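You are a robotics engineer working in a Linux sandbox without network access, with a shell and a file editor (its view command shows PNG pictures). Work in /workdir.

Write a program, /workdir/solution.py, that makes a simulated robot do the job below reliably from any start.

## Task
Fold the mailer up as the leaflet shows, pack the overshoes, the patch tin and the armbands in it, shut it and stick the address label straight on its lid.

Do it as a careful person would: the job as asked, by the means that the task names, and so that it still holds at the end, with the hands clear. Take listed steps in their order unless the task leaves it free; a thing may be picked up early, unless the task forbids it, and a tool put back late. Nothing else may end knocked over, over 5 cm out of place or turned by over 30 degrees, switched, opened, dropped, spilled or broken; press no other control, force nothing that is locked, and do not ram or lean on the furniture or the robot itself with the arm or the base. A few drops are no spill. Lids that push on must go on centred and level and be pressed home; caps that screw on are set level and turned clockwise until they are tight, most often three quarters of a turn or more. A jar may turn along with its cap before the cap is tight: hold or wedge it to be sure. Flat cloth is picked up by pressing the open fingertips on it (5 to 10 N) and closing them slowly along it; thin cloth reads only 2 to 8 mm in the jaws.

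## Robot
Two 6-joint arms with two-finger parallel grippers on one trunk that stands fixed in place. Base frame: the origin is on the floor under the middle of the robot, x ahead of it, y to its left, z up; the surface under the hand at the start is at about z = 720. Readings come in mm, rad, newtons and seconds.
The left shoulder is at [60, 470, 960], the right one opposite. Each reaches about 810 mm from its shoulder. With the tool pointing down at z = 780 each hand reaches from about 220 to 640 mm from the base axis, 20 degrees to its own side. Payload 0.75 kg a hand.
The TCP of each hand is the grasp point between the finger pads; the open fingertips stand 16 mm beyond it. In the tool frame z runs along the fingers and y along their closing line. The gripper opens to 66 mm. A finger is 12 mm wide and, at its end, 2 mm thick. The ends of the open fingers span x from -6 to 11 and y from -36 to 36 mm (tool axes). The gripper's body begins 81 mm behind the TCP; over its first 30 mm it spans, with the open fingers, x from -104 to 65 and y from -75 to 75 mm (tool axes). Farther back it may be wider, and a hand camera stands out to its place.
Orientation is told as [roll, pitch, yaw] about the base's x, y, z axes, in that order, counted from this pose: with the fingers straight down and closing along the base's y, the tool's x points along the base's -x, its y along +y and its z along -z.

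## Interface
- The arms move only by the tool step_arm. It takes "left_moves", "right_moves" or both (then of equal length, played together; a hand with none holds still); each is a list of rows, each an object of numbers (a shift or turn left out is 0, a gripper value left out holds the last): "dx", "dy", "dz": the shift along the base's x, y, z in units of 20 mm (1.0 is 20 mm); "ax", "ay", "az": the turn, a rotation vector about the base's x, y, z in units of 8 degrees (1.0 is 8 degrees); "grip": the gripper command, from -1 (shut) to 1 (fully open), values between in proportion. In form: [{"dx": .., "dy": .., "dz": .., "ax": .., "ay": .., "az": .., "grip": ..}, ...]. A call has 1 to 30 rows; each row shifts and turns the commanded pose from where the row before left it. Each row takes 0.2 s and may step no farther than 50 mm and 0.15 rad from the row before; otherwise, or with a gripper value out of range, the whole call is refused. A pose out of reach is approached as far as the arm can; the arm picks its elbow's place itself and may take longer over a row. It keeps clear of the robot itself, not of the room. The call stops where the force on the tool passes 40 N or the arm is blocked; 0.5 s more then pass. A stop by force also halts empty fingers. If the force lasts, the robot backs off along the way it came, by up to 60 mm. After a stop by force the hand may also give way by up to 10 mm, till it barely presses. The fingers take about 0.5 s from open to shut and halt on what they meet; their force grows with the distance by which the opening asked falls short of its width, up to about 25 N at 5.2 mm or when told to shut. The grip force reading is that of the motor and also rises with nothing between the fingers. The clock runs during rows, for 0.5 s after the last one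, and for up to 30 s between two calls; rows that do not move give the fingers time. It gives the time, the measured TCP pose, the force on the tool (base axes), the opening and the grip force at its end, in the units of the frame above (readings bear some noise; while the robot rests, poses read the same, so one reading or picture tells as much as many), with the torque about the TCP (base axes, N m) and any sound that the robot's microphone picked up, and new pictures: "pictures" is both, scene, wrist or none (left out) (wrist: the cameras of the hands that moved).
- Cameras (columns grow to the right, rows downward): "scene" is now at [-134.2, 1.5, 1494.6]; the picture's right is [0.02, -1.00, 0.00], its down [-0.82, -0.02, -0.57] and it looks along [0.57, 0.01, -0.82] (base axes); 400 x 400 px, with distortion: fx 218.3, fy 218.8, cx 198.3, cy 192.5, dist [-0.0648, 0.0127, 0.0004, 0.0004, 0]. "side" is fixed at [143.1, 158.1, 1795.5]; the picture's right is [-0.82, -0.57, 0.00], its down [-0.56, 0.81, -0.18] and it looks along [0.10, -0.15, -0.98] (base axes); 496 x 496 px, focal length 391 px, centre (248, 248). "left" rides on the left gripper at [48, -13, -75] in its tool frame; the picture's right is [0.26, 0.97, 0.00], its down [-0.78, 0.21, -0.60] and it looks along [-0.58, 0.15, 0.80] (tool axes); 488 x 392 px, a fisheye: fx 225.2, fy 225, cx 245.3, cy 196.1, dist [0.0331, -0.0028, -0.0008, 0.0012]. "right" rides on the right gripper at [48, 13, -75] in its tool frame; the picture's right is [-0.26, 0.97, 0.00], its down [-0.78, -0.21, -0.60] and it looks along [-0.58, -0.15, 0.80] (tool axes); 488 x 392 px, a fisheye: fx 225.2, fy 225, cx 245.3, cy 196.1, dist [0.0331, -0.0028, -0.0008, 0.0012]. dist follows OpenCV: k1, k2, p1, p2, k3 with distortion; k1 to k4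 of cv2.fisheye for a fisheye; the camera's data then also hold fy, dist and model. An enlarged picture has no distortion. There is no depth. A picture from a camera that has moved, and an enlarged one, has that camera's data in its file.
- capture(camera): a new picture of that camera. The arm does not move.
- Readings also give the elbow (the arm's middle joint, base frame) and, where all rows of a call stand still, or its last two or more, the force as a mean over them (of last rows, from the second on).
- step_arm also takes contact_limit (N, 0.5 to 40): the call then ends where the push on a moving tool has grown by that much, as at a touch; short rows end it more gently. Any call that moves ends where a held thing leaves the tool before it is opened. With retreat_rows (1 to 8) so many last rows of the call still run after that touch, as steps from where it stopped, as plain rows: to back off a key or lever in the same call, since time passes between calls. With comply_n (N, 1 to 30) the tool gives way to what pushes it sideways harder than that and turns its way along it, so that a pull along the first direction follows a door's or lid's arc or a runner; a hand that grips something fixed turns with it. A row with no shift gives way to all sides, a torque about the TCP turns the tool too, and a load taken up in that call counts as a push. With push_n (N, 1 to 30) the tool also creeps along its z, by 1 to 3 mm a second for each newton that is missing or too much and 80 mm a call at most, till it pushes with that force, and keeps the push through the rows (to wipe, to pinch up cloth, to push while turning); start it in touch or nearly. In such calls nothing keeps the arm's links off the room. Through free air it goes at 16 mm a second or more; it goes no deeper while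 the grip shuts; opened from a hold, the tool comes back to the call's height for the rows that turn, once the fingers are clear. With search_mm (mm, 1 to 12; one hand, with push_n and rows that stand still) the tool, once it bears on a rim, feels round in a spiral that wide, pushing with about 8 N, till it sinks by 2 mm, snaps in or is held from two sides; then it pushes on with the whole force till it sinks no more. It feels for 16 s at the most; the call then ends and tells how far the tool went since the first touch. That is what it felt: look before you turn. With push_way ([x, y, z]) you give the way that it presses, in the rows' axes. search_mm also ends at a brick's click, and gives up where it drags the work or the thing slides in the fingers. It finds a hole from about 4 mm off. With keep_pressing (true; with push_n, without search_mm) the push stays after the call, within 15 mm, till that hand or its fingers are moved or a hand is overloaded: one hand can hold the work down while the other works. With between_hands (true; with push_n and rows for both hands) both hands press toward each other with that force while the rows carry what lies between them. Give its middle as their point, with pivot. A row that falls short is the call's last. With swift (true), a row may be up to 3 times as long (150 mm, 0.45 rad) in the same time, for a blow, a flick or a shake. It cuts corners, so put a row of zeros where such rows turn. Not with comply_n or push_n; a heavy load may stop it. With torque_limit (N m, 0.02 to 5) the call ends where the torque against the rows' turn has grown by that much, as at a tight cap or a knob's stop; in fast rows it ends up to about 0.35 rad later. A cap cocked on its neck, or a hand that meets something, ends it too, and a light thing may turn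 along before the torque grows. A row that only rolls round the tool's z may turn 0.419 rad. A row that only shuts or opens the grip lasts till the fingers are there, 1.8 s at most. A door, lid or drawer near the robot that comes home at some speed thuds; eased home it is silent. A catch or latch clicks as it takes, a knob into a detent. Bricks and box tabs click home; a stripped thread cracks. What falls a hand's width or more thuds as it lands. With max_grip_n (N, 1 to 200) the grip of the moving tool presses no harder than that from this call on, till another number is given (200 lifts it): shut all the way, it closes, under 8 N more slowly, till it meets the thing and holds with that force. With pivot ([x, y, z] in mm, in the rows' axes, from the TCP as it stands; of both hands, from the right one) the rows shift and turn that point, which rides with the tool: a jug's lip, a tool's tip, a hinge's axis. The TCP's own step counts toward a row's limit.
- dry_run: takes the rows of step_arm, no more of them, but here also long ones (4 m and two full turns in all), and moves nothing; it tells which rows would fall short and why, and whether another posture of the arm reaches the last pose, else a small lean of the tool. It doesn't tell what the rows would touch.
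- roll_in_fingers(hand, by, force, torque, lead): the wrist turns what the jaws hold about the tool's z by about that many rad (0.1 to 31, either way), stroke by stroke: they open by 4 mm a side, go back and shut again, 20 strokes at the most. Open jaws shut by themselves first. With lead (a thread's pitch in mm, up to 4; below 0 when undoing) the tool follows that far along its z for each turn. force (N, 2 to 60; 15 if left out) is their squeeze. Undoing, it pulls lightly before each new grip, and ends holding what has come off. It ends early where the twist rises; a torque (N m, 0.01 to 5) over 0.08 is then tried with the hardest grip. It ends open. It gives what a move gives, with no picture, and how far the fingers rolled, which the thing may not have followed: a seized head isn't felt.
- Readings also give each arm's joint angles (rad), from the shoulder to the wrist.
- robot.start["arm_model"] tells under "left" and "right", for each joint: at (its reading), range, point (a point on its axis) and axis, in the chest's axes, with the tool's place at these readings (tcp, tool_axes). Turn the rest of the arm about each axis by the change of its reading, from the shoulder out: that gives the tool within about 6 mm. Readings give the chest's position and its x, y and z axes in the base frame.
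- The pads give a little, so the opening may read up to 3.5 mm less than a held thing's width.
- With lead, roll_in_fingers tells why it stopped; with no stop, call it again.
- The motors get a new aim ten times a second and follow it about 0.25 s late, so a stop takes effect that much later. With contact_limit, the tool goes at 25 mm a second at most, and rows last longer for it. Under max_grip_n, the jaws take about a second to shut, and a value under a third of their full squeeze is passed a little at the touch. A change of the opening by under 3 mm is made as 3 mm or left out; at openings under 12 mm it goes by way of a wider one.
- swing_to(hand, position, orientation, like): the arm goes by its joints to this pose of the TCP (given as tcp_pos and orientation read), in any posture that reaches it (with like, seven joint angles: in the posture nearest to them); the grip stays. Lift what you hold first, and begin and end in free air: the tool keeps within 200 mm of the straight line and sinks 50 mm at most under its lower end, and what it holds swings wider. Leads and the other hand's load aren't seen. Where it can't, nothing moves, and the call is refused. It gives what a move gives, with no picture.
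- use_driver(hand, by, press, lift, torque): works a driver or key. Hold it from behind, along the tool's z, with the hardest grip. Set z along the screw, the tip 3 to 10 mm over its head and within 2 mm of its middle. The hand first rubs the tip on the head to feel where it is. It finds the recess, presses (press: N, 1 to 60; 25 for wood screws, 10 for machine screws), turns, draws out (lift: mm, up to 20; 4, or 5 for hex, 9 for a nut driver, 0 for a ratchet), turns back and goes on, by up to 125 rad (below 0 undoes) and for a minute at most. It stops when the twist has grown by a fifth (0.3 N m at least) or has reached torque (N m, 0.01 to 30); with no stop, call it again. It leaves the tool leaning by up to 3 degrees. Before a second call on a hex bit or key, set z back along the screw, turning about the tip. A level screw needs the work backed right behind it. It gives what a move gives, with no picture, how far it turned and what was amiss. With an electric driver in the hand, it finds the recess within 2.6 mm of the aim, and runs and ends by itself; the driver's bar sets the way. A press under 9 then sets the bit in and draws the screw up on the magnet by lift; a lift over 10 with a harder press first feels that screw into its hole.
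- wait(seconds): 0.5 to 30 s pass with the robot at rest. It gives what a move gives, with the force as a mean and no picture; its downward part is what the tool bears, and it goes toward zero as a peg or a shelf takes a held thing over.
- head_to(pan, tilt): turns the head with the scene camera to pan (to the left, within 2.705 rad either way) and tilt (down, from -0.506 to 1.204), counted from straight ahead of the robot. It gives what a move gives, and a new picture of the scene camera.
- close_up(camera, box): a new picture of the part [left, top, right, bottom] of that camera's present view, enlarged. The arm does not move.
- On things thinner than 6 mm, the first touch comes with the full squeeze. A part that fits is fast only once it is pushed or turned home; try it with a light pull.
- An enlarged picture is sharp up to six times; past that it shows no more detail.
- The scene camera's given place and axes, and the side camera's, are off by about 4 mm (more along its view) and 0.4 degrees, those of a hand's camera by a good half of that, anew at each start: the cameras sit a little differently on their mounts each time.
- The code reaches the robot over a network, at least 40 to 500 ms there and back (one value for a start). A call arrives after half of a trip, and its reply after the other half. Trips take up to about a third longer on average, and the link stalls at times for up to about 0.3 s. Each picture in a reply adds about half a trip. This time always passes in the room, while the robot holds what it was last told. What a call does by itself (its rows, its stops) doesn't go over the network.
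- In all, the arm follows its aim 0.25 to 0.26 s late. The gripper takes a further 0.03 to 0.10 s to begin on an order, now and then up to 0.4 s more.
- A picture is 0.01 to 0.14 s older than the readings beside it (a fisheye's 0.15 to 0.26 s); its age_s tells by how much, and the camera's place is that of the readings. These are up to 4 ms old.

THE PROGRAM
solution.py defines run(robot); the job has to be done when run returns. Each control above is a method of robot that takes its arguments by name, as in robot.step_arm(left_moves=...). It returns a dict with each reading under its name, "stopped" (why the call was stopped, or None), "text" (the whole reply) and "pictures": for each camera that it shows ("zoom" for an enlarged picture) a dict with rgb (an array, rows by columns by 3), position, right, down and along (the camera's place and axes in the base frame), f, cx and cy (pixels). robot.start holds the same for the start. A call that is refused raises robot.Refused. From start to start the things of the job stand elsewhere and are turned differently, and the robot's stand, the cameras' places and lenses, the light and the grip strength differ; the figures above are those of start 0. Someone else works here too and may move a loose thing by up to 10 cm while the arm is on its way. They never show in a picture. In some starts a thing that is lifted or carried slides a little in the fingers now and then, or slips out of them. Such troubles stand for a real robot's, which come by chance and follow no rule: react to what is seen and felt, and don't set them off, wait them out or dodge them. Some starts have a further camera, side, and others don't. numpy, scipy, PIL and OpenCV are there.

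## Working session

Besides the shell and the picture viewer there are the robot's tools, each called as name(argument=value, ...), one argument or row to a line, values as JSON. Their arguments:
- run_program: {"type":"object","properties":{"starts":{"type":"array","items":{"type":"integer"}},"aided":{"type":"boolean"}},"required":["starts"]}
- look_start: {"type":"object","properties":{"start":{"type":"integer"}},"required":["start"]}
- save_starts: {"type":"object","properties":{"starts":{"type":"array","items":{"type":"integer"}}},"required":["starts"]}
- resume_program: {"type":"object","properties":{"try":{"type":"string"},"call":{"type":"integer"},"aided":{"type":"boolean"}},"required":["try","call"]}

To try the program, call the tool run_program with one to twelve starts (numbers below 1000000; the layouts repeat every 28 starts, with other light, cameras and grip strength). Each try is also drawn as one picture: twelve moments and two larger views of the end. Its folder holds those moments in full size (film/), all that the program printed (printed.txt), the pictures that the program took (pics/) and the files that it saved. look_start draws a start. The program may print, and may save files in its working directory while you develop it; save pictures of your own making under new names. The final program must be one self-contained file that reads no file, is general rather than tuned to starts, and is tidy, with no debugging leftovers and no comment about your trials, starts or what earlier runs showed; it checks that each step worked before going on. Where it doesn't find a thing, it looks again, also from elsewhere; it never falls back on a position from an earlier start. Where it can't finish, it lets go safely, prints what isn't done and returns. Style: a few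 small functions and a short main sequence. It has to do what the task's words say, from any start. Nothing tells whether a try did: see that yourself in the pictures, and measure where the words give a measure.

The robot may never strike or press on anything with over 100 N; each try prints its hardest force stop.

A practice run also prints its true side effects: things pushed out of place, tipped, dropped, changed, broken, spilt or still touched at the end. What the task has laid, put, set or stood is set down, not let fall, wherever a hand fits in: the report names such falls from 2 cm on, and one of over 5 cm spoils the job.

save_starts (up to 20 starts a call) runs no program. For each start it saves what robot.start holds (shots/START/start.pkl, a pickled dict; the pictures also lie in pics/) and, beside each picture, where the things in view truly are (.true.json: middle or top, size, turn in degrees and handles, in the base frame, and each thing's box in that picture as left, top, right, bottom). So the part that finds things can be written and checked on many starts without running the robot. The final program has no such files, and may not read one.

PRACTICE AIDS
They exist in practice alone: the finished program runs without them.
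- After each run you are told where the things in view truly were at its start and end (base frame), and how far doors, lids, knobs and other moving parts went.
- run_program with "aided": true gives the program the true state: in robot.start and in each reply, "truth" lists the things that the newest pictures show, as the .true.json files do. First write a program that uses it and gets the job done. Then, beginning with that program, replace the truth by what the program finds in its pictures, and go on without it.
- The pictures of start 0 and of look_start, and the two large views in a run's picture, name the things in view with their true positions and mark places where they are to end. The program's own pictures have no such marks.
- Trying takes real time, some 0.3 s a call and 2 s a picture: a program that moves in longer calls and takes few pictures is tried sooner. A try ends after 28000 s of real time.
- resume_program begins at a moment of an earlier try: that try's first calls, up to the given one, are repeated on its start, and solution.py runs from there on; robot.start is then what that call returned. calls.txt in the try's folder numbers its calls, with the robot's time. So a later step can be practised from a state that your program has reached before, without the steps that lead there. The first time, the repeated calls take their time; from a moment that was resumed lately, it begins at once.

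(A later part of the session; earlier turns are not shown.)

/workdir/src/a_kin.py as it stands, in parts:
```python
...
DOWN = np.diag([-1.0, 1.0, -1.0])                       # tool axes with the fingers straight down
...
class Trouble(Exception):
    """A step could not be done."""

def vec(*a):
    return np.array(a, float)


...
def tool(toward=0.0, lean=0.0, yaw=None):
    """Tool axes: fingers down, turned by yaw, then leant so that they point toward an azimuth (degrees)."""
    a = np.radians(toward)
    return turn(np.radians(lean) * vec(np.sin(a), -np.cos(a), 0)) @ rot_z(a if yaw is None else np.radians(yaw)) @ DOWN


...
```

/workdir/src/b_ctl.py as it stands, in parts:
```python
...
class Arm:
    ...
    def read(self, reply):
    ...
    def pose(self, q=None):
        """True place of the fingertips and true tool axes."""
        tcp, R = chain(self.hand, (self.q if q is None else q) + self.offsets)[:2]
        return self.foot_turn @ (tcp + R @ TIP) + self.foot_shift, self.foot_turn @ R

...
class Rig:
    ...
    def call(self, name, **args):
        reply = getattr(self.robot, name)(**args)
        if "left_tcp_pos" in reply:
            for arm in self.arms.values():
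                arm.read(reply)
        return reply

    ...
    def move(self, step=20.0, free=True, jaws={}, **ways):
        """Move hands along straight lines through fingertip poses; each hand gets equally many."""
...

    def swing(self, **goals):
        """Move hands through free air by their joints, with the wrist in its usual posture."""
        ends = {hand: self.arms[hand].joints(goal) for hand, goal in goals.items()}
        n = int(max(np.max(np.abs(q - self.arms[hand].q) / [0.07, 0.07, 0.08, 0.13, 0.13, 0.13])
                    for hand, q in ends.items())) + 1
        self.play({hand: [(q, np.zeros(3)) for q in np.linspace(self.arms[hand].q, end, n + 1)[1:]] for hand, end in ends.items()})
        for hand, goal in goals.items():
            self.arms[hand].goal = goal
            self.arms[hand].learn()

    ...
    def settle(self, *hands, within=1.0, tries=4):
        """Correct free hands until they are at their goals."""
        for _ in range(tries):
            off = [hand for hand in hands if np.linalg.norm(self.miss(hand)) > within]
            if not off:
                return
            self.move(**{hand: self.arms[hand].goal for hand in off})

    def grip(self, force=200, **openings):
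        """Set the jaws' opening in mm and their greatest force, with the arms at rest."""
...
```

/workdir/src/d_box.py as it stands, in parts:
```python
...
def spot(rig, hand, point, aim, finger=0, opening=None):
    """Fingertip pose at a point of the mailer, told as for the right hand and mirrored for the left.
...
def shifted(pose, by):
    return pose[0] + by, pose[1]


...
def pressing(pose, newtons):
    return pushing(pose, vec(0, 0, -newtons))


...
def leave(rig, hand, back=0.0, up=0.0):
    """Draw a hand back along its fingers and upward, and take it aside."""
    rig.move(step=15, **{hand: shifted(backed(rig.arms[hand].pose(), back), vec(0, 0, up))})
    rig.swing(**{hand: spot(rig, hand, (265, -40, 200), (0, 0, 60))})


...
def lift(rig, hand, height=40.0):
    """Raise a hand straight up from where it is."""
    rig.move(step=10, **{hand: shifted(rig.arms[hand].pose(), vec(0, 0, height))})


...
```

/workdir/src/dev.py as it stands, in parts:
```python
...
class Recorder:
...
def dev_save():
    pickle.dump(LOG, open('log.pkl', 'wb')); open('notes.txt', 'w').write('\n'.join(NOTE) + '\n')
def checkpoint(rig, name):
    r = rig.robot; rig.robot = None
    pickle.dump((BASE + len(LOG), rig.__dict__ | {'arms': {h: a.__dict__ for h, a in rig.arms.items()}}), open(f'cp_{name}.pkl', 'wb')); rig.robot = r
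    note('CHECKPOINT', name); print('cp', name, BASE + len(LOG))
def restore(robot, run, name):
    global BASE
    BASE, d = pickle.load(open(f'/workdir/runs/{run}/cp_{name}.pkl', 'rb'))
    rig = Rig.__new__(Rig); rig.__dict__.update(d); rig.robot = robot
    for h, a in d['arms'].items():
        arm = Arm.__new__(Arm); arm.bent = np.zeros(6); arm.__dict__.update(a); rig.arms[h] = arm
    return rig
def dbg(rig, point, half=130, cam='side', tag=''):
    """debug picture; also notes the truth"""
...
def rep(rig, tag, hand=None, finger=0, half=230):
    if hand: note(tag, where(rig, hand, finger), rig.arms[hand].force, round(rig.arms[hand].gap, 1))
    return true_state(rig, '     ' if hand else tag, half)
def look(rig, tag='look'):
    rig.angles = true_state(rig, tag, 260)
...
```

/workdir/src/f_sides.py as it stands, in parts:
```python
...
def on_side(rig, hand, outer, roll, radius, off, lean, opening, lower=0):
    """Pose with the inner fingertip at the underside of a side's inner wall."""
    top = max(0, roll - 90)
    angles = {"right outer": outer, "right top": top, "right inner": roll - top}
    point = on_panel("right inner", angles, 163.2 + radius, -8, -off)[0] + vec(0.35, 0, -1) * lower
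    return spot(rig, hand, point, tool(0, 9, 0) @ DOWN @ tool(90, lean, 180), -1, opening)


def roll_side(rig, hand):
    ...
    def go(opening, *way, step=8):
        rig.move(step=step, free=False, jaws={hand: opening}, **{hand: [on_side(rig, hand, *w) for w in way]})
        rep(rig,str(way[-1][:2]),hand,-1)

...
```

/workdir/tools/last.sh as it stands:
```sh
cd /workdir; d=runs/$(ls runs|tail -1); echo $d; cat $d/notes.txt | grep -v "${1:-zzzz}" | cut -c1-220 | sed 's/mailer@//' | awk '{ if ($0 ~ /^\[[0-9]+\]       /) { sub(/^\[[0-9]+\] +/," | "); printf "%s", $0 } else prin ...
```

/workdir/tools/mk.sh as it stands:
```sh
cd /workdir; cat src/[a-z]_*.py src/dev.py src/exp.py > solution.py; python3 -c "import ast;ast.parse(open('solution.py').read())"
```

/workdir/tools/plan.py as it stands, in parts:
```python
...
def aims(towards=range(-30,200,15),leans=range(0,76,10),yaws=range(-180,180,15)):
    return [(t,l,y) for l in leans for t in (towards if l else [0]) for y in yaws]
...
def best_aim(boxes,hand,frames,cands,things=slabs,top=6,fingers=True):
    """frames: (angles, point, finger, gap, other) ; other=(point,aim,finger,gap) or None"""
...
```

resume_program(
  try="050_start9",
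  call=233,
  aided=true,
)

```text
start 9: the program ran to its end; ended at 487 s after 47 calls; force stops 0; side effects: mailer is still touched; mailer front is still touched; mailer left side is still touched; mailer left inner is still touched; picture: runs/055_start9/film.png
truly, at the start (base frame, mm): mailer middle [333.0, 29.0, 721.0], turned -91.0 degrees; overshoes middle [394.0, 490.0, 737.0], turned 93.0 degrees; mailer inside top [337.0, 29.0, 723.0], turned -91.0 degrees; patch tin middle [415.0, 392.0, 737.0], turned 9.0 degrees; armbands middle [418.0, 314.0, 737.0], turned 14.0 degrees; address label middle [368.0, -263.0, 795.0], turned -118.0 degrees; mailer front wall middle [247.0, 30.0, 721.0], turned to 0.0 degrees (shut 90.0, open 0.0); mailer right front ear middle [247.0, -83.0, 721.0], turned to -0.0 degrees (shut 90.0, open 0.0); small order board middle [408.0, 406.0, 724.0], turned 9.0 degrees; mailer right outer wall middle [331.0, -96.0, 721.0], turned to -0.0 degrees (shut 90.0, open 0.0); mailer back wall middle [418.0, 29.0, 721.0], turned to -0.0 degrees (shut 90.0, open 0.0); mailer left front ear middle [250.0, 144.0, 721.0], turned to -0.0 degrees (shut 90.0, open 0.0); mailer left outer wall middle [334.0, 154.0, 721.0], turned to -0.0 degrees (shut 90.0, open 0.0); mailer right wall top middle [331.0, -130.0, 721.0], turned to 0.0 degrees (shut 90.0, open 0.0); mailer right back ear middle [416.0, -85.0, 721.0], turned to 0.0 degrees (shut 90.0, open 0.0); mailer left wall top middle [334.0, 189.0, 721.0], turned to 0.0 degrees (shut 90.0, open 0.0)
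truly, at the end (base frame, mm): mailer middle [333.0, 27.0, 722.0], turned -97.0 degrees; overshoes middle [394.0, 490.0, 737.0], turned 93.0 degrees; mailer inside top [337.0, 26.0, 723.0], turned -97.0 degrees; patch tin middle [415.0, 392.0, 737.0], turned 9.0 degrees; armbands middle [418.0, 314.0, 737.0], turned 14.0 degrees; address label middle [368.0, -263.0, 795.0], turned -118.0 degrees; mailer left inner wall middle [344.0, 107.0, 760.0], turned to 129.9 degrees (shut 90.0, open 0.0); mailer left front ear middle [315.0, 120.0, 752.0], turned to 90.0 degrees (shut 90.0, open 0.0); mailer left outer wall middle [346.0, 119.0, 753.0], turned to 90.4 degrees (shut 90.0, open 0.0); mailer left wall top middle [345.0, 117.0, 787.0], turned to 34.4 degrees (shut 90.0, open 0.0); mailer front wall middle [279.0, 34.0, 753.0], turned to 89.0 degrees (shut 90.0, open 0.0); mailer right front ear middle [265.0, -79.0, 752.0], turned to 0.8 degrees (shut 90.0, open 0.0); mailer left back ear middle [415.0, 107.0, 756.0], turned to 90.0 degrees (shut 90.0, open 0.0); mailer right outer wall middle [317.0, -97.0, 722.0], turned to 0.1 degrees (shut 90.0, open 0.0); mailer right wall top middle [313.0, -132.0, 722.0], turned to 0.0 degrees (shut 90.0, open 0.0); mailer back wall middle [415.0, 16.0, 735.0], turned to 25.5 degrees (shut 90.0, open 0.0)
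truly, parts that move: mailer front wall turns from 90 (shut) to 0 (open) degrees: 0 at the start, 0 to 90 on the way, 89 at the end; mailer right front ear turns from 90 (shut) to 0 (open) degrees: -0 at the start, -0 to 0.8 on the way, 0.8 at the end; mailer right outer wall turns from 90 (shut) to 0 (open) degrees: -0 at the start, -0 to 0.1 on the way, 0.1 at the end; mailer back wall turns from 90 (shut) to 0 (open) degrees: -0 at the start, -0 to 25.5 on the way, 25.5 at the end; mailer left front ear turns from 90 (shut) to 0 (open) degrees: -0 at the start, -0 to 104.3 on the way, 90 at the end; mailer left outer wall turns from 90 (shut) to 0 (open) degrees: -0 at the start, -0 to 90.4 on the way, 90.4 at the end; mailer right wall top turns from 90 (shut) to 0 (open) degrees: 0 at the start, 0 to 0 on the way, 0 at the end; mailer right back ear turns from 90 (shut) to 0 (open) degrees: 0 at the start, 0 to 84.8 on the way, 84.7 at the end
cp creased 249
cp raised 265
cp loose 279
ne 259, in move
    reply = self.play(paths, jaws)
  File "solution.py", line 1088, in _checked
    return _play(self, full, jaws)
  File "solution.py", line 236, in play
    raise Trouble("the arm was stopped: " + str(reply["stopped"] or "out of reach"))
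<run_path>.Trouble: the arm was stopped: stopped in row 2 (left hand): the held thing left the tool; the commanded pose is now the measured one
```

```bash
sh /workdir/tools/last.sh | sed 's/ Rfrea=1//; s/ Rbaea=85//'
```

```text
runs/055_start9

[234] look frwa=89 Lfrea=84 bawa=26 Lbaea=84 [331.0, 26.0, 721.0],-96.0,0
[237] look frwa=89 Lfrea=84 bawa=26 [331.0, 26.0, 721.0],-96.0,0
[239] push [222.9   0.8  -0.2] 1.5 62.5
[241] pried [199.   -1.4  48.4] [-1.8  5.9 -7.4] 60.3 | Linwa=35 frwa=89 Lwato=15 Louwa=3 Lfrea=84 Lbaea=84 [331.0, 27.0, 721.0],-96.0,0
[243] 90 [166.6   1.4  46.6] [-7.8 11.5  4.9] 60.3 | Linwa=56 frwa=89 Lwato=17 Louwa=9 Lfrea=84 Lbaea=84 [331.0, 27.0, 721.0],-96.0,0
[246] over [122.    0.1  22.4] [1.7 0.2 4.5] 25.8 | Linwa=143 Lfrea=84 frwa=89 Lwato=13 Lbaea=84 [331.0, 27.0, 721.0],-96.0,0
[249] look frwa=89 Linwa=82 Lwato=5 Lfrea=84 bawa=26 Louwa=1 [331.0, 27.0, 721.0],-96.0,0
[249] CHECKPOINT creased
[253] pinched [167.5  -9.1  44.1] [-5.8  4.7  2.8] 2.0 | Linwa=80 frwa=89 Lwato=4 Lfrea=84 Lbaea=84 [331.0, 28.0, 721.0],-96.0,0
[255] 30 [149.8  -5.6  79.2] [-10.5  10.9   0.1] 1.7 | Linwa=60 frwa=89 Lwato=4 Louwa=30 Lfrea=84 Lbaea=84 [332.0, 27.0, 722.0],-96.0,0
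[257] 60 [118.4  -5.5 102.3] [-12.4  15.6   0.4] 2.0 | Linwa=42 frwa=88 Lwato=3 Louwa=58 Lfrea=86 Lbaea=84 [333.0, 27.0, 722.0],-97.0,0
[259] 90 [ 77.9  -6.7 110.3] [-11.7  18.6   3.1] 2.0 | Linwa=22 frwa=88 Lwato=2 Louwa=88 Lfrea=89 Lbaea=88 [334.0, 26.0, 721.0],-98.0,0
[265] look frwa=88 Linwa=44 Lwato=3 Lfrea=87 Louwa=48 bawa=26 [334.0, 26.0, 721.0],-98.0,0
[265] CHECKPOINT raised
[268] (75, 65) [83.8 -7.7 96.4] [-8.   9.6  1.5] 65.8 | Linwa=70 Lwato=6 frwa=88 Louwa=68 Lfrea=87 Lbaea=86 [334.0, 26.0, 721.0],-98.0,0
[270] (90, 75) [54.7 -7.9 83. ] [-7.6 10.3  3.3] 65.8 | Linwa=84 Lwato=7 frwa=88 Louwa=77 Lfrea=88 Lbaea=86 [334.0, 26.0, 721.0],-98.0,0
[272] (92, 100) [47.6 -8.2 63.6] [-6.6  9.7  5.1] 65.8 | Linwa=100 Lwato=9 Lfrea=88 Louwa=79 frwa=88 Lbaea=86 [334.0, 26.0, 721.0],-98.0,0
[274] (92, 120) [48.6 -8.2 50.7] [-8.1 11.7  5. ] 65.8 | Linwa=111 Lwato=10 Lfrea=89 Louwa=79 frwa=88 Lbaea=86 [334.0, 26.0, 721.0],-98.0,0
[276] (92, 138) [49.3 -7.5 44.6] [-8.5  9.9 11.5] 47.6 | Linwa=120 Lwato=4 Lfrea=104 Louwa=86 frwa=90 Lbaea=86 bawa=26 [334.0, 26.0, 721.0],-98.0,0
[277]   CLEAR go:929<roll_side:940 {'L rail-L inner': 4}
[278] (91, 155) [63.7 -8.2 28.1] [-7.  10.6  4.1] 31.6 | Linwa=138 Lfrea=90 Louwa=90 Lwato=12 frwa=89 Lbaea=90 bawa=26 [334.0, 26.0, 721.0],-98.0,0
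[279] CHECKPOINT loose
[279]   CLEAR go:929<roll_side:942 {'L rail-L inner': 1}
[280]   TEXT ['stopped in row 2 (left hand): the held thing left the tool; the commanded pose is now the measured one'] stopped in row 2 (left hand): the held thing left the tool; the commanded pose is now the measured o
```

```bash
cd /workdir && python3 - <<'E'
s=open('src/b_ctl.py').read()
s=s.replace('''                raise Trouble("the arm was stopped: " + str(reply["stopped"] or "out of reach"))''','''                why = str(reply["stopped"] or "out of reach")
                raise (Slipped if "left the tool" in why else Trouble)("the arm was stopped: " + why)''')
s=s.replace('''    def swing(self, **goals):''','''    def work(self, step=8.0, jaws={}, **ways):
        """Move hands that are in touch with card, which may come and go between their fingers."""
        for _ in range(4):
            try:
                return self.move(step, False, jaws, **ways)
            except Slipped:
                ways = {hand: w[-1] if isinstance(w, list) else w for hand, w in ways.items()}

    def swing(self, **goals):''')
open('src/b_ctl.py','w').write(s)
s=open('src/a_kin.py').read()
s=s.replace('''def vec(*a):''','''class Slipped(Trouble):
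    """A move ended because something left the fingers."""


def vec(*a):''')
open('src/a_kin.py','w').write(s)
s=open('src/f_sides.py').read()
s=s.replace("rig.move(step=step, free=False, jaws={hand: opening}","rig.work(step=step, jaws={hand: opening}")
open('src/f_sides.py','w').write(s)
E
cat > src/exp.py <<'E'
def run(robot):
    robot=Recorder(robot); rig=restore(robot,'055_start9','loose'); hand='left'
    def go(opening, *way, step=8):
        rig.work(step=step, jaws={hand: opening}, **{hand: [on_side(rig, hand, *w) for w in way]})
        rep(rig,str(way[-1][:2]),hand,-1)
    try:
        go(24, (90, 163, 44, 2, 0, 24), step=3)
        go(18, (90, 170, 44, 2, 0, 18), step=3)
        go(12, (90, 176, 44, 2, 0, 12), step=3)
        go(8, (90, 180, 44, 2, 0, 8), step=3)
        rig.grip(**{hand: 0})
        rep(rig,'pinched',hand,-1); checkpoint(rig,'pinched')
        rig.call('wait',seconds=2)
        rig.grip(**{hand: 30})
        rep(rig,'open',hand,-1)
        lift(rig,hand,70); leave(rig,hand); look(rig)
        dbg(rig,spot(rig,'left',(90,0,30),(0,0,0))[0],90,'scene')
    except Exception: print(traceback.format_exc()[-400:])
    finally: dev_save()
E
sh tools/mk.sh
```

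```text
(no output)
```

resume_program(
  try="055_start9",
  call=279,
  aided=true,
)

```text
start 9: the program ran to its end; ended at 516 s after 21 calls; force stops 0; side effects: mailer is still touched; mailer front is still touched; picture: runs/056_start9/film.png
truly, at the start (base frame, mm): mailer middle [333.0, 29.0, 721.0], turned -91.0 degrees; overshoes middle [394.0, 490.0, 737.0], turned 93.0 degrees; mailer inside top [337.0, 29.0, 723.0], turned -91.0 degrees; patch tin middle [415.0, 392.0, 737.0], turned 9.0 degrees; armbands middle [418.0, 314.0, 737.0], turned 14.0 degrees; address label middle [368.0, -263.0, 795.0], turned -118.0 degrees; mailer front wall middle [247.0, 30.0, 721.0], turned to 0.0 degrees (shut 90.0, open 0.0); mailer right front ear middle [247.0, -83.0, 721.0], turned to -0.0 degrees (shut 90.0, open 0.0); small order board middle [408.0, 406.0, 724.0], turned 9.0 degrees; mailer right outer wall middle [331.0, -96.0, 721.0], turned to -0.0 degrees (shut 90.0, open 0.0); mailer back wall middle [418.0, 29.0, 721.0], turned to -0.0 degrees (shut 90.0, open 0.0); mailer left front ear middle [250.0, 144.0, 721.0], turned to -0.0 degrees (shut 90.0, open 0.0); mailer left outer wall middle [334.0, 154.0, 721.0], turned to -0.0 degrees (shut 90.0, open 0.0); mailer right wall top middle [331.0, -130.0, 721.0], turned to 0.0 degrees (shut 90.0, open 0.0); mailer right back ear middle [416.0, -85.0, 721.0], turned to 0.0 degrees (shut 90.0, open 0.0); mailer left wall top middle [334.0, 189.0, 721.0], turned to 0.0 degrees (shut 90.0, open 0.0)
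truly, at the end (base frame, mm): mailer middle [333.0, 28.0, 722.0], turned -96.0 degrees; overshoes middle [394.0, 490.0, 737.0], turned 93.0 degrees; mailer inside top [337.0, 27.0, 723.0], turned -96.0 degrees; patch tin middle [415.0, 392.0, 737.0], turned 9.0 degrees; armbands middle [418.0, 314.0, 737.0], turned 14.0 degrees; address label middle [368.0, -263.0, 795.0], turned -118.0 degrees; mailer front wall middle [279.0, 34.0, 754.0], turned to 88.5 degrees (shut 90.0, open 0.0); mailer right front ear middle [267.0, -79.0, 752.0], turned to 0.8 degrees (shut 90.0, open 0.0); mailer right outer wall middle [320.0, -97.0, 722.0], turned to 0.1 degrees (shut 90.0, open 0.0); mailer right wall top middle [316.0, -131.0, 722.0], turned to 0.0 degrees (shut 90.0, open 0.0); mailer right back ear middle [394.0, -72.0, 756.0], turned to 84.7 degrees (shut 90.0, open 0.0); mailer left front ear middle [313.0, 122.0, 753.0], turned to 86.7 degrees (shut 90.0, open 0.0); mailer back wall middle [416.0, 19.0, 735.0], turned to 25.5 degrees (shut 90.0, open 0.0); mailer right inner wall middle [312.0, -165.0, 722.0], turned to 0.0 degrees (shut 90.0, open 0.0); mailer left inner wall middle [345.0, 131.0, 789.0], turned to 74.1 degrees (shut 90.0, open 0.0); mailer left outer wall middle [346.0, 140.0, 747.0], turned to 51.8 degrees (shut 90.0, open 0.0)
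truly, parts that move: mailer front wall turns from 90 (shut) to 0 (open) degrees: 0 at the start, 0 to 90 on the way, 88.5 at the end; mailer right front ear turns from 90 (shut) to 0 (open) degrees: -0 at the start, -0 to 0.8 on the way, 0.8 at the end; mailer right outer wall turns from 90 (shut) to 0 (open) degrees: -0 at the start, -0 to 0.1 on the way, 0.1 at the end; mailer back wall turns from 90 (shut) to 0 (open) degrees: -0 at the start, -0 to 25.5 on the way, 25.5 at the end; mailer left front ear turns from 90 (shut) to 0 (open) degrees: -0 at the start, -0 to 104.3 on the way, 86.7 at the end; mailer left outer wall turns from 90 (shut) to 0 (open) degrees: -0 at the start, -0 to 90.5 on the way, 51.8 at the end; mailer right wall top turns from 90 (shut) to 0 (open) degrees: 0 at the start, 0 to 0 on the way, 0 at the end; mailer right back ear turns from 90 (shut) to 0 (open) degrees: 0 at the start, 0 to 84.8 on the way, 84.7 at the end
cp pinched 292
```

```bash
sh /workdir/tools/last.sh | sed 's/ Rfrea=1//; s/ Rbaea=85//'
```

```text
runs/056_start9

[279]   CLEAR work:275<go:1123 {'L rail-L inner': 1}
[280]   TEXT ['stopped in row 2 (left hand): the held thing left the tool; the commanded pose is now the measured one'] stopped in row 2 (left hand): the held thing left the tool; the commanded pose is now the measured o
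[280]   CLEAR work:275<go:1123 {'L rail-L inner': 1}
[281] (90, 163) [69.7 -8.  26.1] [-4.7  7.2  1.3] 24.4 | Linwa=133 Louwa=90 Lfrea=90 Lwato=24 frwa=89 Lbaea=90 bawa=26 [334.0, 27.0, 722.0],-97.0,0
[282]   CLEAR work:275<go:1123 {'L rail-L inner': 0}
[283]   TEXT ['stopped in row 2 (left hand): the held thing left the tool; the commanded pose is now the measured one'] stopped in row 2 (left hand): the held thing left the tool; the commanded pose is now the measured o
[283]   CLEAR work:275<go:1123 {'L rail-L inner': 1}
[284] (90, 170) [76.3 -7.  22.3] [-6.8 10.1  4.2] 18.0 | Linwa=128 Louwa=90 Lfrea=90 Lwato=41 frwa=89 Lbaea=90 bawa=26 [334.0, 26.0, 722.0],-97.0,0
[285]   CLEAR work:275<go:1123 {'L rail-L inner': 2}
[286]   TEXT ['stopped in row 1 (left hand): the held thing left the tool; the commanded pose is now the measured one'] stopped in row 1 (left hand): the held thing left the tool; the commanded pose is now the measured o
[286]   CLEAR work:275<go:1123 {'L rail-L inner': 2}
[287] (90, 176) [81.5 -7.6 21.5] [ 2.5 -3.1  0.1] 12.2 | Linwa=123 Louwa=90 Lfrea=90 Lwato=52 frwa=89 Lbaea=90 bawa=25 [334.0, 26.0, 722.0],-97.0,0
[288]   CLEAR work:275<go:1123 {'L rail-L inner': 3}
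[289] (90, 180) [84.8 -7.1 20.8] [  6.9 -10.6  -2.3] 8.4 | Linwa=122 Louwa=90 Lfrea=90 Lwato=57 frwa=89 Lbaea=90 bawa=25 [334.0, 26.0, 722.0],-97.0,0
[291] pinched [85.2 -7.7 21. ] [ 5.1 -7.3 -2. ] 8.4 | Linwa=121 Louwa=90 Lfrea=90 Lwato=59 frwa=89 Lbaea=90 bawa=26 [334.0, 27.0, 722.0],-97.0,0
[292] CHECKPOINT pinched
[294] open [73.9 -7.1 21.2] [ 1.8 -4.5 -4.2] 30.4 | Louwa=90 Lfrea=90 Linwa=117 Lwato=49 frwa=89 Lbaea=89 bawa=26 [334.0, 27.0, 722.0],-97.0,0
[295]   CLEAR lift:767 {'L rail-L inner': 6}
[297]   CLEAR leave:698 swing {'L finger-L inner': 5}
[299] look frwa=88 Lfrea=87 bawa=26 Linwa=74 Louwa=52 [333.0, 28.0, 722.0],-96.0,0
[300]  frwa=88 Lfrea=87 bawa=26 Linwa=74 Louwa=52 [333.0, 28.0, 722.0],-96.0,0
```

```bash
cd /workdir
cat > src/exp.py <<'E'
def run(robot):
    robot=Recorder(robot); rig=restore(robot,'056_start9','pinched'); hand='left'
    try:
        g=rig.arms[hand].pose()
        for F in (10,18,24):
            rig.work(step=4,left=pressing(g,F)); rep(rig,F,hand,-1)
        for mm in (5,6.5,8):
            rig.work(step=4,left=pressing(g,0))
            rig.grip(left=14); rig.work(step=4,left=shifted(g,vec(0,0,8))); rig.grip(force={5:16,6.5:11,8:7}[mm],left=0); rep(rig,'regrip',hand,-1)
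            rig.work(step=3,left=pressing(shifted(g,vec(0,0,-6)),16)); rep(rig,mm,hand,-1)
    except Exception: print(traceback.format_exc()[-400:])
    finally: dev_save()
E
sh tools/mk.sh
```

```text
(no output)
```

resume_program(
  try="056_start9",
  call=292,
  aided=true,
)

```text
start 9: the program ran to its end; ended at 534 s after 27 calls; force stops 0; side effects: mailer is still touched; mailer front is still touched; mailer left side is still touched; mailer left inner is still touched; picture: runs/057_start9/film.png
truly, at the start (base frame, mm): mailer middle [333.0, 29.0, 721.0], turned -91.0 degrees; overshoes middle [394.0, 490.0, 737.0], turned 93.0 degrees; mailer inside top [337.0, 29.0, 723.0], turned -91.0 degrees; patch tin middle [415.0, 392.0, 737.0], turned 9.0 degrees; armbands middle [418.0, 314.0, 737.0], turned 14.0 degrees; address label middle [368.0, -263.0, 795.0], turned -118.0 degrees; mailer front wall middle [247.0, 30.0, 721.0], turned to 0.0 degrees (shut 90.0, open 0.0); mailer right front ear middle [247.0, -83.0, 721.0], turned to -0.0 degrees (shut 90.0, open 0.0); small order board middle [408.0, 406.0, 724.0], turned 9.0 degrees; mailer right outer wall middle [331.0, -96.0, 721.0], turned to -0.0 degrees (shut 90.0, open 0.0); mailer back wall middle [418.0, 29.0, 721.0], turned to -0.0 degrees (shut 90.0, open 0.0); mailer left front ear middle [250.0, 144.0, 721.0], turned to -0.0 degrees (shut 90.0, open 0.0); mailer left outer wall middle [334.0, 154.0, 721.0], turned to -0.0 degrees (shut 90.0, open 0.0); mailer right wall top middle [331.0, -130.0, 721.0], turned to 0.0 degrees (shut 90.0, open 0.0); mailer right back ear middle [416.0, -85.0, 721.0], turned to 0.0 degrees (shut 90.0, open 0.0);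 mailer left wall top middle [334.0, 189.0, 721.0], turned to 0.0 degrees (shut 90.0, open 0.0)
truly, at the end (base frame, mm): mailer middle [335.0, 28.0, 722.0], turned -96.0 degrees; overshoes middle [394.0, 490.0, 737.0], turned 93.0 degrees; mailer inside top [339.0, 27.0, 724.0], turned -96.0 degrees; patch tin middle [415.0, 392.0, 737.0], turned 9.0 degrees; armbands middle [418.0, 314.0, 737.0], turned 14.0 degrees; address label middle [368.0, -263.0, 795.0], turned -118.0 degrees; mailer left outer wall middle [345.0, 121.0, 753.0], turned to 90.4 degrees (shut 90.0, open 0.0); mailer left inner wall middle [345.0, 114.0, 757.0], turned to 119.3 degrees (shut 90.0, open 0.0); mailer left wall top middle [345.0, 118.0, 786.0], turned to 60.3 degrees (shut 90.0, open 0.0); mailer front wall middle [281.0, 34.0, 754.0], turned to 88.7 degrees (shut 90.0, open 0.0); mailer right front ear middle [268.0, -79.0, 754.0], turned to 0.7 degrees (shut 90.0, open 0.0); mailer left back ear middle [416.0, 109.0, 756.0], turned to 90.0 degrees (shut 90.0, open 0.0); mailer right outer wall middle [321.0, -96.0, 724.0], turned to 0.1 degrees (shut 90.0, open 0.0); mailer right wall top middle [317.0, -131.0, 724.0], turned to 0.0 degrees (shut 90.0, open 0.0); mailer right back ear middle [395.0, -71.0, 758.0], turned to 84.7 degrees (shut 90.0, open 0.0); mailer back wall middle [417.0, 19.0, 736.0], turned to 25.5 degrees (shut 90.0, open 0.0)
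truly, parts that move: mailer front wall turns from 90 (shut) to 0 (open) degrees: 0 at the start, 0 to 89.1 on the way, 88.7 at the end; mailer right front ear turns from 90 (shut) to 0 (open) degrees: -0 at the start, -0 to 0.8 on the way, 0.7 at the end; mailer right outer wall turns from 90 (shut) to 0 (open) degrees: -0 at the start, -0 to 0.1 on the way, 0.1 at the end; mailer back wall turns from 90 (shut) to 0 (open) degrees: -0 at the start, -0 to 25.5 on the way, 25.5 at the end; mailer left front ear turns from 90 (shut) to 0 (open) degrees: -0 at the start, -0 to -0 on the way, -0 at the end; mailer left outer wall turns from 90 (shut) to 0 (open) degrees: -0 at the start, -0 to 90.5 on the way, 90.4 at the end; mailer right wall top turns from 90 (shut) to 0 (open) degrees: 0 at the start, 0 to 0 on the way, 0 at the end; mailer right back ear turns from 90 (shut) to 0 (open) degrees: 0 at the start, 0 to 84.7 on the way, 84.7 at the end
```

```bash
sh /workdir/tools/last.sh CLEAR | sed 's/ Rfrea=1//; s/ Rbaea=85//'
```

```text
runs/057_start9

[293] 10 [85.  -6.9 20.3] [  4.9 -10.7  16.2] 8.4 | Linwa=120 Louwa=90 Lwato=60 frwa=89 Lbaea=90 bawa=26 [334.0, 27.0, 722.0],-97.0,0
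[295] 18 [85. -7. 20.] [ 2.9 -6.3 17.7] 8.4 | Linwa=119 Louwa=90 Lwato=60 frwa=89 Lbaea=90 bawa=26 [334.0, 27.0, 722.0],-97.0,0
[297] 24 [84.9 -7.  19.5] [ 3.3 -7.3 20.6] 8.4 | Linwa=118 Louwa=90 Lwato=61 frwa=89 Lbaea=90 bawa=26 [334.0, 27.0, 722.0],-97.0,0
[302] regrip [85.8 -8.4 27.1] [  5.9 -11.1  -1.9] 8.4 | Linwa=122 Louwa=90 Lwato=57 frwa=89 Lbaea=90 bawa=25 [334.0, 28.0, 722.0],-96.0,0
[304] 5 [84.2 -6.9 22.5] [-9.6 10.4 31.3] 8.4 | Linwa=119 Louwa=90 Lwato=60 frwa=89 Lbaea=90 bawa=26 [334.0, 27.0, 722.0],-96.0,0
[309] regrip [86.1 -9.6 27.5] [  6.2 -10.1  -2.4] 8.4 | Linwa=122 Louwa=90 Lwato=57 frwa=89 Lbaea=90 bawa=26 [334.0, 28.0, 722.0],-96.0,1
[311] 6.5 [83.7 -6.5 19.2] [-2.3  2.9 25.7] 9.0 | Louwa=90 Linwa=119 Lwato=60 frwa=89 Lbaea=90 bawa=26 [335.0, 27.0, 722.0],-96.0,1
[316] regrip [ 85.9 -10.2  25.5] [ 4.8 -8.9 -3.8] 8.7 | Linwa=122 Louwa=90 Lwato=57 frwa=89 Lbaea=90 bawa=26 [334.0, 28.0, 722.0],-96.0,1
[318] 8 [84.1 -8.8  9.9] [ 4.2 -8.7 11.5] 9.3 | Louwa=90 Linwa=119 Lwato=60 frwa=89 Lbaea=90 bawa=26 [335.0, 28.0, 722.0],-96.0,1
```

```bash
cd /workdir && cat > /tmp/p2.py <<'E'
exec(open('/workdir/tools/plan.py').read())
boxes=[(334,27,-97)]
ang={'front':89,'back':26,'left front ear':90,'left back ear':90,'right back ear':85,'left outer':90,'left top':60,'left inner':120}
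other=((90,-8,21),tool(0,9,0)@DOWN@tool(90,0,180),0,8)
C=aims(range(-150,-29,15),range(30,71,10),range(-180,180,15))
for v in (25,38):
    print(best_aim(boxes,'right',[(ang,(-87.5,v,70),0,0,other)],C,things=lambda b:[]))
E
time python3 /tmp/p2.py
```

```text
[]
[]
real	0m0.487s
user	0m0.616s
sys	0m0.060s
```

```bash
cd /workdir && sed -i 's/range(-150,-29,15)/range(30,166,15)/' /tmp/p2.py && time python3 /tmp/p2.py
```

```text
[(np.float64(10.4), (105, 70, -165), 'finger-Lfish0'), (np.float64(10.3), (105, 70, 105), 'finger-Lfish0'), (np.float64(7.9), (105, 70, -180), 'finger-Lfish0'), (np.float64(7.8), (105, 70, -120), 'finger-Lfish0'), (np.float64(7.7), (105, 70, 30), 'finger-Lfish0'), (np.float64(7.7), (105, 70, 90), 'finger-Lfish0')]
[(np.float64(12.3), (105, 70, 105), 'finger-Lfish0'), (np.float64(12.3), (105, 70, 120), 'finger-Lfish0'), (np.float64(11.9), (105, 70, -165), 'rail-back0'), (np.float64(11.9), (105, 70, 135), 'finger-Lfish0'), (np.float64(11.0), (105, 70, 45), 'finger-Lfish0'), (np.float64(10.5), (105, 70, -150), 'rail-back0')]
real	0m13.431s
user	0m13.320s
sys	0m0.292s
```

```bash
cd /workdir && cat > src/exp.py <<'E'
def run(robot):
    robot=Recorder(robot); rig=restore(robot,'056_start9','pinched'); hand='left'
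    try:
        rig.grip(left=14); rig.grip(force=8,left=0); rig.work(left=pressing(rig.arms['left'].pose(),3))
        rig.grip(right=30); lift(rig,'right',90); rig.grip(right=0); look(rig)
        def at(u,z): return spot(rig,'right',(u,30,z),(105,68,105))
        rig.swing(right=at(-20,110)); rig.move(right=[at(-60,85),at(-90,80)]); rig.settle('right'); rep(rig,'over','right')
        checkpoint(rig,'over')
        for F in (2,6,10,14,18,22):
            rig.work(step=3,right=pressing(at(-90,72),F)); rep(rig,F,'right')
        rig.grip(left=0); rep(rig,'tight','left',-1)
        rig.move(right=[at(-90,85),at(-20,110)]); rep(rig,'off','right')
        rig.grip(left=30); rep(rig,'open','left',-1)
        lift(rig,hand,70); leave(rig,hand); look(rig)
        dbg(rig,spot(rig,'left',(90,0,30),(0,0,0))[0],90,'scene')
    except Exception: print(traceback.format_exc()[-400:])
    finally: dev_save()
E
sh tools/mk.sh
```

```text
(no output)
```

resume_program(
  try="056_start9",
  call=292,
  aided=true,
)

```text
start 9: the program ran to its end; ended at 549 s after 38 calls; force stops 0; side effects: none; picture: runs/058_start9/film.png
truly, at the start (base frame, mm): mailer middle [333.0, 29.0, 721.0], turned -91.0 degrees; overshoes middle [394.0, 490.0, 737.0], turned 93.0 degrees; mailer inside top [337.0, 29.0, 723.0], turned -91.0 degrees; patch tin middle [415.0, 392.0, 737.0], turned 9.0 degrees; armbands middle [418.0, 314.0, 737.0], turned 14.0 degrees; address label middle [368.0, -263.0, 795.0], turned -118.0 degrees; mailer front wall middle [247.0, 30.0, 721.0], turned to 0.0 degrees (shut 90.0, open 0.0); mailer right front ear middle [247.0, -83.0, 721.0], turned to -0.0 degrees (shut 90.0, open 0.0); small order board middle [408.0, 406.0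, 724.0], turned 9.0 degrees; mailer right outer wall middle [331.0, -96.0, 721.0], turned to -0.0 degrees (shut 90.0, open 0.0); mailer back wall middle [418.0, 29.0, 721.0], turned to -0.0 degrees (shut 90.0, open 0.0); mailer left front ear middle [250.0, 144.0, 721.0], turned to -0.0 degrees (shut 90.0, open 0.0); mailer left outer wall middle [334.0, 154.0, 721.0], turned to -0.0 degrees (shut 90.0, open 0.0); mailer right wall top middle [331.0, -130.0, 721.0], turned to 0.0 degrees (shut 90.0, open 0.0); mailer right back ear middle [416.0, -85.0, 721.0], turned to 0.0 degrees (shut 90.0, open 0.0); mailer left wall top middle [334.0, 189.0, 721.0], turned to 0.0 degrees (shut 90.0, open 0.0)
truly, at the end (base frame, mm): mailer middle [436.0, 255.0, 772.0], turned 1.0 degrees; overshoes middle [394.0, 490.0, 737.0], turned 93.0 degrees; mailer inside top [436.0, 259.0, 772.0], turned 1.0 degrees; patch tin middle [415.0, 392.0, 737.0], turned 9.0 degrees; armbands middle [418.0, 314.0, 737.0], turned 14.0 degrees; address label middle [368.0, -263.0, 795.0], turned -118.0 degrees; mailer left inner wall middle [327.0, 282.0, 828.0], turned to 73.4 degrees (shut 90.0, open 0.0); mailer left wall top middle [300.0, 274.0, 813.0], turned to 33.4 degrees (shut 90.0, open 0.0); mailer left front ear middle [340.0, 221.0, 825.0], turned to 81.1 degrees (shut 90.0, open 0.0); mailer left outer wall middle [321.0, 263.0, 789.0], turned to 50.8 degrees (shut 90.0, open 0.0); mailer left back ear middle [342.0, 331.0, 769.0], turned to 86.0 degrees (shut 90.0, open 0.0); mailer front wall middle [435.0, 200.0, 826.0], turned to 52.7 degrees (shut 90.0, open 0.0); mailer back wall middle [435.0, 335.0, 749.0], turned to 26.5 degrees (shut 90.0, open 0.0); mailer left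 lid wing middle [327.0, 417.0, 745.0], turned to 0.1 degrees (shut 90.0, open 0.0); mailer right front ear middle [548.0, 199.0, 829.0], turned to -10.0 degrees (shut 90.0, open 0.0); mailer lid middle [433.0, 419.0, 750.0], turned to -0.1 degrees (shut 90.0, open 0.0)
truly, parts that move: mailer front wall turns from 90 (shut) to 0 (open) degrees: 0 at the start, 0 to 89.1 on the way, 52.7 at the end; mailer right front ear turns from 90 (shut) to 0 (open) degrees: -0 at the start, -10 to 0.8 on the way, -10 at the end; mailer right outer wall turns from 90 (shut) to 0 (open) degrees: -0 at the start, -0 to 1.5 on the way, 1.5 at the end; mailer back wall turns from 90 (shut) to 0 (open) degrees: -0 at the start, -0 to 26.5 on the way, 26.5 at the end; mailer left front ear turns from 90 (shut) to 0 (open) degrees: -0 at the start, -0 to 81.1 on the way, 81.1 at the end; mailer left outer wall turns from 90 (shut) to 0 (open) degrees: -0 at the start, -0 to 90.5 on the way, 50.8 at the end; mailer right wall top turns from 90 (shut) to 0 (open) degrees: 0 at the start, 0 to 0 on the way, 0 at the end; mailer right back ear turns from 90 (shut) to 0 (open) degrees: 0 at the start, 0 to 84.7 on the way, 84.4 at the end
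cp over 307
```

```bash
sh /workdir/tools/last.sh | sed 's/ Rfrea=1//; s/ Rbaea=85//'
```

```text
runs/058_start9

[294]   CLEAR work:275 {'L rail-L inner': 4}
[299] look Linwa=119 Louwa=90 Lwato=60 Lbaea=90 frwa=89 bawa=26 [333.0, 28.0, 722.0],-96.0,0
[299]   CLEAR  swing {'R finger-L rail': 2}
[301]   CLEAR  {'R finger-L fish': 0}
[302]   CLEAR  {'R finger-L fish': 0}
[303]   CLEAR  {'R finger-L fish': 0}
[304]   CLEAR  {'R finger-L fish': 0}
[305]   CLEAR  {'R finger-L fish': 0}
[306] over [-89.   29.2  77.9] [ 1.3 -0.7 -1.7] 0.0 | Linwa=119 Louwa=90 Lwato=60 Lbaea=90 frwa=89 bawa=26 [333.0, 29.0, 722.0],-97.0,0
[307] CHECKPOINT over
[307]   CLEAR work:275 {'R finger-L fish': 2}
[308] 2 [-91.5  29.8  73.4] [-2.1 -3.8  6. ] 0.0 | Linwa=119 Louwa=90 Lwato=61 Lbaea=90 frwa=88 bawa=26 [333.0, 29.0, 723.0],-97.0,1
[309]   CLEAR work:275 {'R finger-L fish': 5}
[310] 6 [-84.4  27.9  59.1] [3.4 3.1 2.6] 0.0 | Linwa=119 Louwa=90 Lwato=61 Lbaea=90 frwa=88 bawa=26 [333.0, 29.0, 722.0],-97.0,1
[311]   CLEAR work:275 {'R finger-L fish': 5}
[312] 10 [-81.4  27.   50.5] [2.7 4.2 3. ] 0.0 | Linwa=119 Louwa=90 Lwato=61 Lbaea=90 bawa=26 frwa=88 [333.0, 29.0, 722.0],-97.0,1
[313]   CLEAR work:275 {'R finger-L fish': 5}
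[314] 14 [-78.8  22.2  42.2] [3.9 3.6 2.9] 0.0 | Linwa=119 Louwa=90 Lwato=61 Lbaea=90 bawa=26 frwa=88 [333.0, 29.0, 722.0],-97.0,0
[315]   CLEAR work:275 {'R finger-L fish': 5}
[316] 18 [-75.1  24.4  34.3] [3.7 4.1 2.9] 0.0 | Linwa=119 Louwa=90 Lwato=61 Lbaea=90 bawa=26 frwa=88 [333.0, 29.0, 722.0],-97.0,0
[317]   CLEAR work:275 {'R finger-L fish': 5}
[318] 22 [-74.1  20.3  27.6] [1.4 1.8 3.1] 0.0 | Linwa=119 Louwa=90 Lwato=61 Lbaea=90 bawa=26 frwa=88 [333.0, 29.0, 722.0],-97.0,0
[320] tight [85.  -7.  20.1] [-0.2 -2.4 10.4] 8.4 | Linwa=119 Louwa=90 Lwato=61 Lbaea=90 bawa=26 frwa=88 [333.0, 29.0, 722.0],-97.0,0
[321]   CLEAR  {'R finger-L fish': 1}
[322] off [-23.9  35.1 110.4] [12.4 12.4 -8.6] 0.0 | Linwa=119 Louwa=90 Lwato=61 Lbaea=90 frwa=88 bawa=26 [333.0, 30.0, 722.0],-96.0,0
[324] open [77.7 -9.9 15.4] [ 2.7 -3.   4.9] 29.0 | Linwa=113 Louwa=90 Lwato=45 Lbaea=89 frwa=77 bawa=25 [332.0, 43.0, 721.0],-98.0,0
[329] look Linwa=73 Lwato=33 Lfrea=81 Louwa=51 Lbaea=86 frwa=53 bawa=26 Rfrea=-10 [436.0, 254.0, 771.0],1.0,25
[330]  Linwa=73 Lwato=33 Lfrea=81 Louwa=51 Lbaea=86 frwa=53 bawa=26 Rfrea=-10 [436.0, 255.0, 772.0],1.0,26
```

```bash
cd /workdir
cat > src/exp.py <<'E'
def run(robot):
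    robot=Recorder(robot); rig=restore(robot,'058_start9','over'); hand='left'
    try:
        def at(u,z): return spot(rig,'right',(u,36,z),(105,70,105))
        rig.move(right=[at(-104,80)]); rig.settle('right'); rep(rig,'over','right')
        for F in (3,7,11,15,19,23):
            rig.work(step=3,right=pressing(at(-104,73),F)); rep(rig,F,'right')
        rig.grip(left=0); rep(rig,'tight','left',-1)
        rig.move(right=[at(-104,85),at(-20,110)]); rep(rig,'off','right'); checkpoint(rig,'pressed')
        rig.grip(left=30); rep(rig,'open','left',-1)
        rig.grip(left=66); rep(rig,'open','left',-1)
    except Exception: print(traceback.format_exc()[-400:])
    finally: dev_save()
E
sh tools/mk.sh
```

```text
(no output)
```

resume_program(
  try="058_start9",
  call=307,
  aided=true,
)

```text
start 9: the program ran to its end; ended at 546 s after 26 calls; force stops 0; side effects: mailer left inner is still touched; picture: runs/059_start9/film.png
truly, at the start (base frame, mm): mailer middle [333.0, 29.0, 721.0], turned -91.0 degrees; overshoes middle [394.0, 490.0, 737.0], turned 93.0 degrees; mailer inside top [337.0, 29.0, 723.0], turned -91.0 degrees; patch tin middle [415.0, 392.0, 737.0], turned 9.0 degrees; armbands middle [418.0, 314.0, 737.0], turned 14.0 degrees; address label middle [368.0, -263.0, 795.0], turned -118.0 degrees; mailer front wall middle [247.0, 30.0, 721.0], turned to 0.0 degrees (shut 90.0, open 0.0); mailer right front ear middle [247.0, -83.0, 721.0], turned to -0.0 degrees (shut 90.0, open 0.0); small order board middle [408.0, 406.0, 724.0], turned 9.0 degrees; mailer right outer wall middle [331.0, -96.0, 721.0], turned to -0.0 degrees (shut 90.0, open 0.0); mailer back wall middle [418.0, 29.0, 721.0], turned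 to -0.0 degrees (shut 90.0, open 0.0); mailer left front ear middle [250.0, 144.0, 721.0], turned to -0.0 degrees (shut 90.0, open 0.0); mailer left outer wall middle [334.0, 154.0, 721.0], turned to -0.0 degrees (shut 90.0, open 0.0); mailer right wall top middle [331.0, -130.0, 721.0], turned to 0.0 degrees (shut 90.0, open 0.0); mailer right back ear middle [416.0, -85.0, 721.0], turned to 0.0 degrees (shut 90.0, open 0.0); mailer left wall top middle [334.0, 189.0, 721.0], turned to 0.0 degrees (shut 90.0, open 0.0)
truly, at the end (base frame, mm): mailer middle [330.0, 42.0, 721.0], turned -99.0 degrees; overshoes middle [394.0, 490.0, 737.0], turned 93.0 degrees; mailer inside top [334.0, 42.0, 723.0], turned -99.0 degrees; patch tin middle [415.0, 392.0, 737.0], turned 9.0 degrees; armbands middle [418.0, 314.0, 737.0], turned 14.0 degrees; address label middle [368.0, -263.0, 795.0], turned -118.0 degrees; mailer left outer wall middle [345.0, 135.0, 753.0], turned to 88.2 degrees (shut 90.0, open 0.0); mailer left inner wall middle [341.0, 111.0, 767.0], turned to 93.5 degrees (shut 90.0, open 0.0); mailer left front ear middle [305.0, 138.0, 757.0], turned to 88.8 degrees (shut 90.0, open 0.0); mailer left wall top middle [345.0, 134.0, 787.0], turned to 45.6 degrees (shut 90.0, open 0.0); mailer left back ear middle [415.0, 121.0, 756.0], turned to 87.8 degrees (shut 90.0, open 0.0); mailer front wall middle [268.0, 52.0, 751.0], turned to 73.4 degrees (shut 90.0, open 0.0); mailer back wall middle [412.0, 29.0, 735.0], turned to 25.4 degrees (shut 90.0, open 0.0); mailer right back ear middle [385.0, -60.0, 756.0], turned to 84.7 degrees (shut 90.0, open 0.0); mailer lid middle [487.0, 17.0, 770.0], turned to -0.5 degrees (shut 90.0, open 0.0); mailer right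 lid wing middle [470.0, -87.0, 771.0], turned to 0.2 degrees (shut 90.0, open 0.0)
truly, parts that move: mailer front wall turns from 90 (shut) to 0 (open) degrees: 0 at the start, 0 to 89.1 on the way, 73.4 at the end; mailer right front ear turns from 90 (shut) to 0 (open) degrees: -0 at the start, -0 to 0.8 on the way, 0.7 at the end; mailer right outer wall turns from 90 (shut) to 0 (open) degrees: -0 at the start, -0 to 0.1 on the way, 0 at the end; mailer back wall turns from 90 (shut) to 0 (open) degrees: -0 at the start, -0 to 25.5 on the way, 25.4 at the end; mailer left front ear turns from 90 (shut) to 0 (open) degrees: -0 at the start, -0 to 88.8 on the way, 88.8 at the end; mailer left outer wall turns from 90 (shut) to 0 (open) degrees: -0 at the start, -0 to 90.5 on the way, 88.2 at the end; mailer right wall top turns from 90 (shut) to 0 (open) degrees: 0 at the start, 0 to 0 on the way, 0 at the end; mailer right back ear turns from 90 (shut) to 0 (open) degrees: 0 at the start, 0 to 84.7 on the way, 84.7 at the end
cp pressed 329
```

```bash
sh /workdir/tools/last.sh CLEAR | sed 's/ Rfrea=1//; s/ Rbaea=85//'
```

```text
runs/059_start9

[312] over [-105.2   37.7   80.6] [-1.9 -2.9 -7.4] 0.0 | Linwa=119 Louwa=90 Lwato=60 Lbaea=90 frwa=88 bawa=26 [333.0, 29.0, 722.0],-97.0,0
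[314] 3 [-106.8   35.7   78.9] [-0.9 -2.7  4.4] 0.0 | Linwa=119 Louwa=90 Lwato=60 Lbaea=90 frwa=88 bawa=26 [333.0, 29.0, 722.0],-97.0,0
[316] 7 [-102.8   34.4   71.3] [10.3 13.5  3.5] 0.0 | Linwa=119 Louwa=90 Lwato=61 Lbaea=90 frwa=88 bawa=26 [333.0, 29.0, 721.0],-97.0,0
[318] 11 [-102.8   34.4   71.2] [12.9 15.6  4. ] 0.0 | Linwa=119 Louwa=90 Lwato=61 Lbaea=90 frwa=88 bawa=26 [333.0, 29.0, 721.0],-97.0,0
[320] 15 [-102.6   34.3   71.1] [ 3.8 10.2 10.8] 0.0 | Linwa=118 Louwa=90 Lwato=62 Lbaea=90 frwa=88 bawa=26 [332.0, 29.0, 721.0],-97.0,0
[322] 19 [-102.6   34.3   71. ] [15.6 19.7  9.6] 0.0 | Linwa=116 Louwa=90 Lwato=63 Lbaea=90 frwa=88 bawa=26 [332.0, 29.0, 721.0],-97.0,0
[324] 23 [-101.8   33.8   70.3] [15.  18.8 11.8] 0.0 | Linwa=111 Louwa=90 Lwato=69 Lbaea=90 frwa=88 bawa=25 [331.0, 29.0, 721.0],-97.0,0
[326] tight [84.4 -7.3 19.5] [ 2.3 -4.6  4.8] 8.7 | Linwa=110 Louwa=90 Lwato=70 Lbaea=90 frwa=88 bawa=25 [331.0, 29.0, 721.0],-97.0,0
[328] off [-20.1  42.4 117.5] [12.3 12.1 -9.2] 0.0 | Linwa=109 Louwa=90 Lwato=71 Lbaea=89 frwa=82 bawa=25 [331.0, 29.0, 721.0],-97.0,0
[329] CHECKPOINT pressed
[330] open [77.5 -9.1 15.2] [ 0.7 -2.5  2.9] 29.6 | Linwa=105 Louwa=89 Lwato=54 Lbaea=89 frwa=79 bawa=25 [330.0, 42.0, 721.0],-99.0,0
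[332] open [47.2 -8.1 14.2] [-0.6 -1.1  3.6] 65.8 | Louwa=88 Linwa=93 Lwato=46 Lbaea=88 frwa=73 bawa=25 [330.0, 42.0, 722.0],-99.0,0
```

```bash
cd /workdir
cat > src/exp.py <<'E'
def run(robot):
    robot=Recorder(robot); rig=restore(robot,'058_start9','over'); hand='left'
    try:
        def at(u,z): return spot(rig,'right',(u,36,z),(105,70,105))
        rig.grip(left=16); rig.grip(left=11); rep(rig,'eased','left',-1)
        rig.move(right=[at(-102,80)]); 
        for F in (10,16,20,24,28,32):
            rig.work(step=3,right=pressing(at(-102,72),F)); rig.call('wait',seconds=2); rep(rig,F,'right')
        checkpoint(rig,'down')
        rig.grip(left=0); rep(rig,'tight','left',-1)
        rig.move(right=[at(-102,90),at(-20,120)]); rep(rig,'off','right'); checkpoint(rig,'pressed')
        rig.grip(left=30); rep(rig,'open','left',-1)
        rig.grip(left=66); rep(rig,'open','left',-1)
    except Exception: print(traceback.format_exc()[-400:])
    finally: dev_save()
E
sh tools/mk.sh
```

```text
(no output)
```

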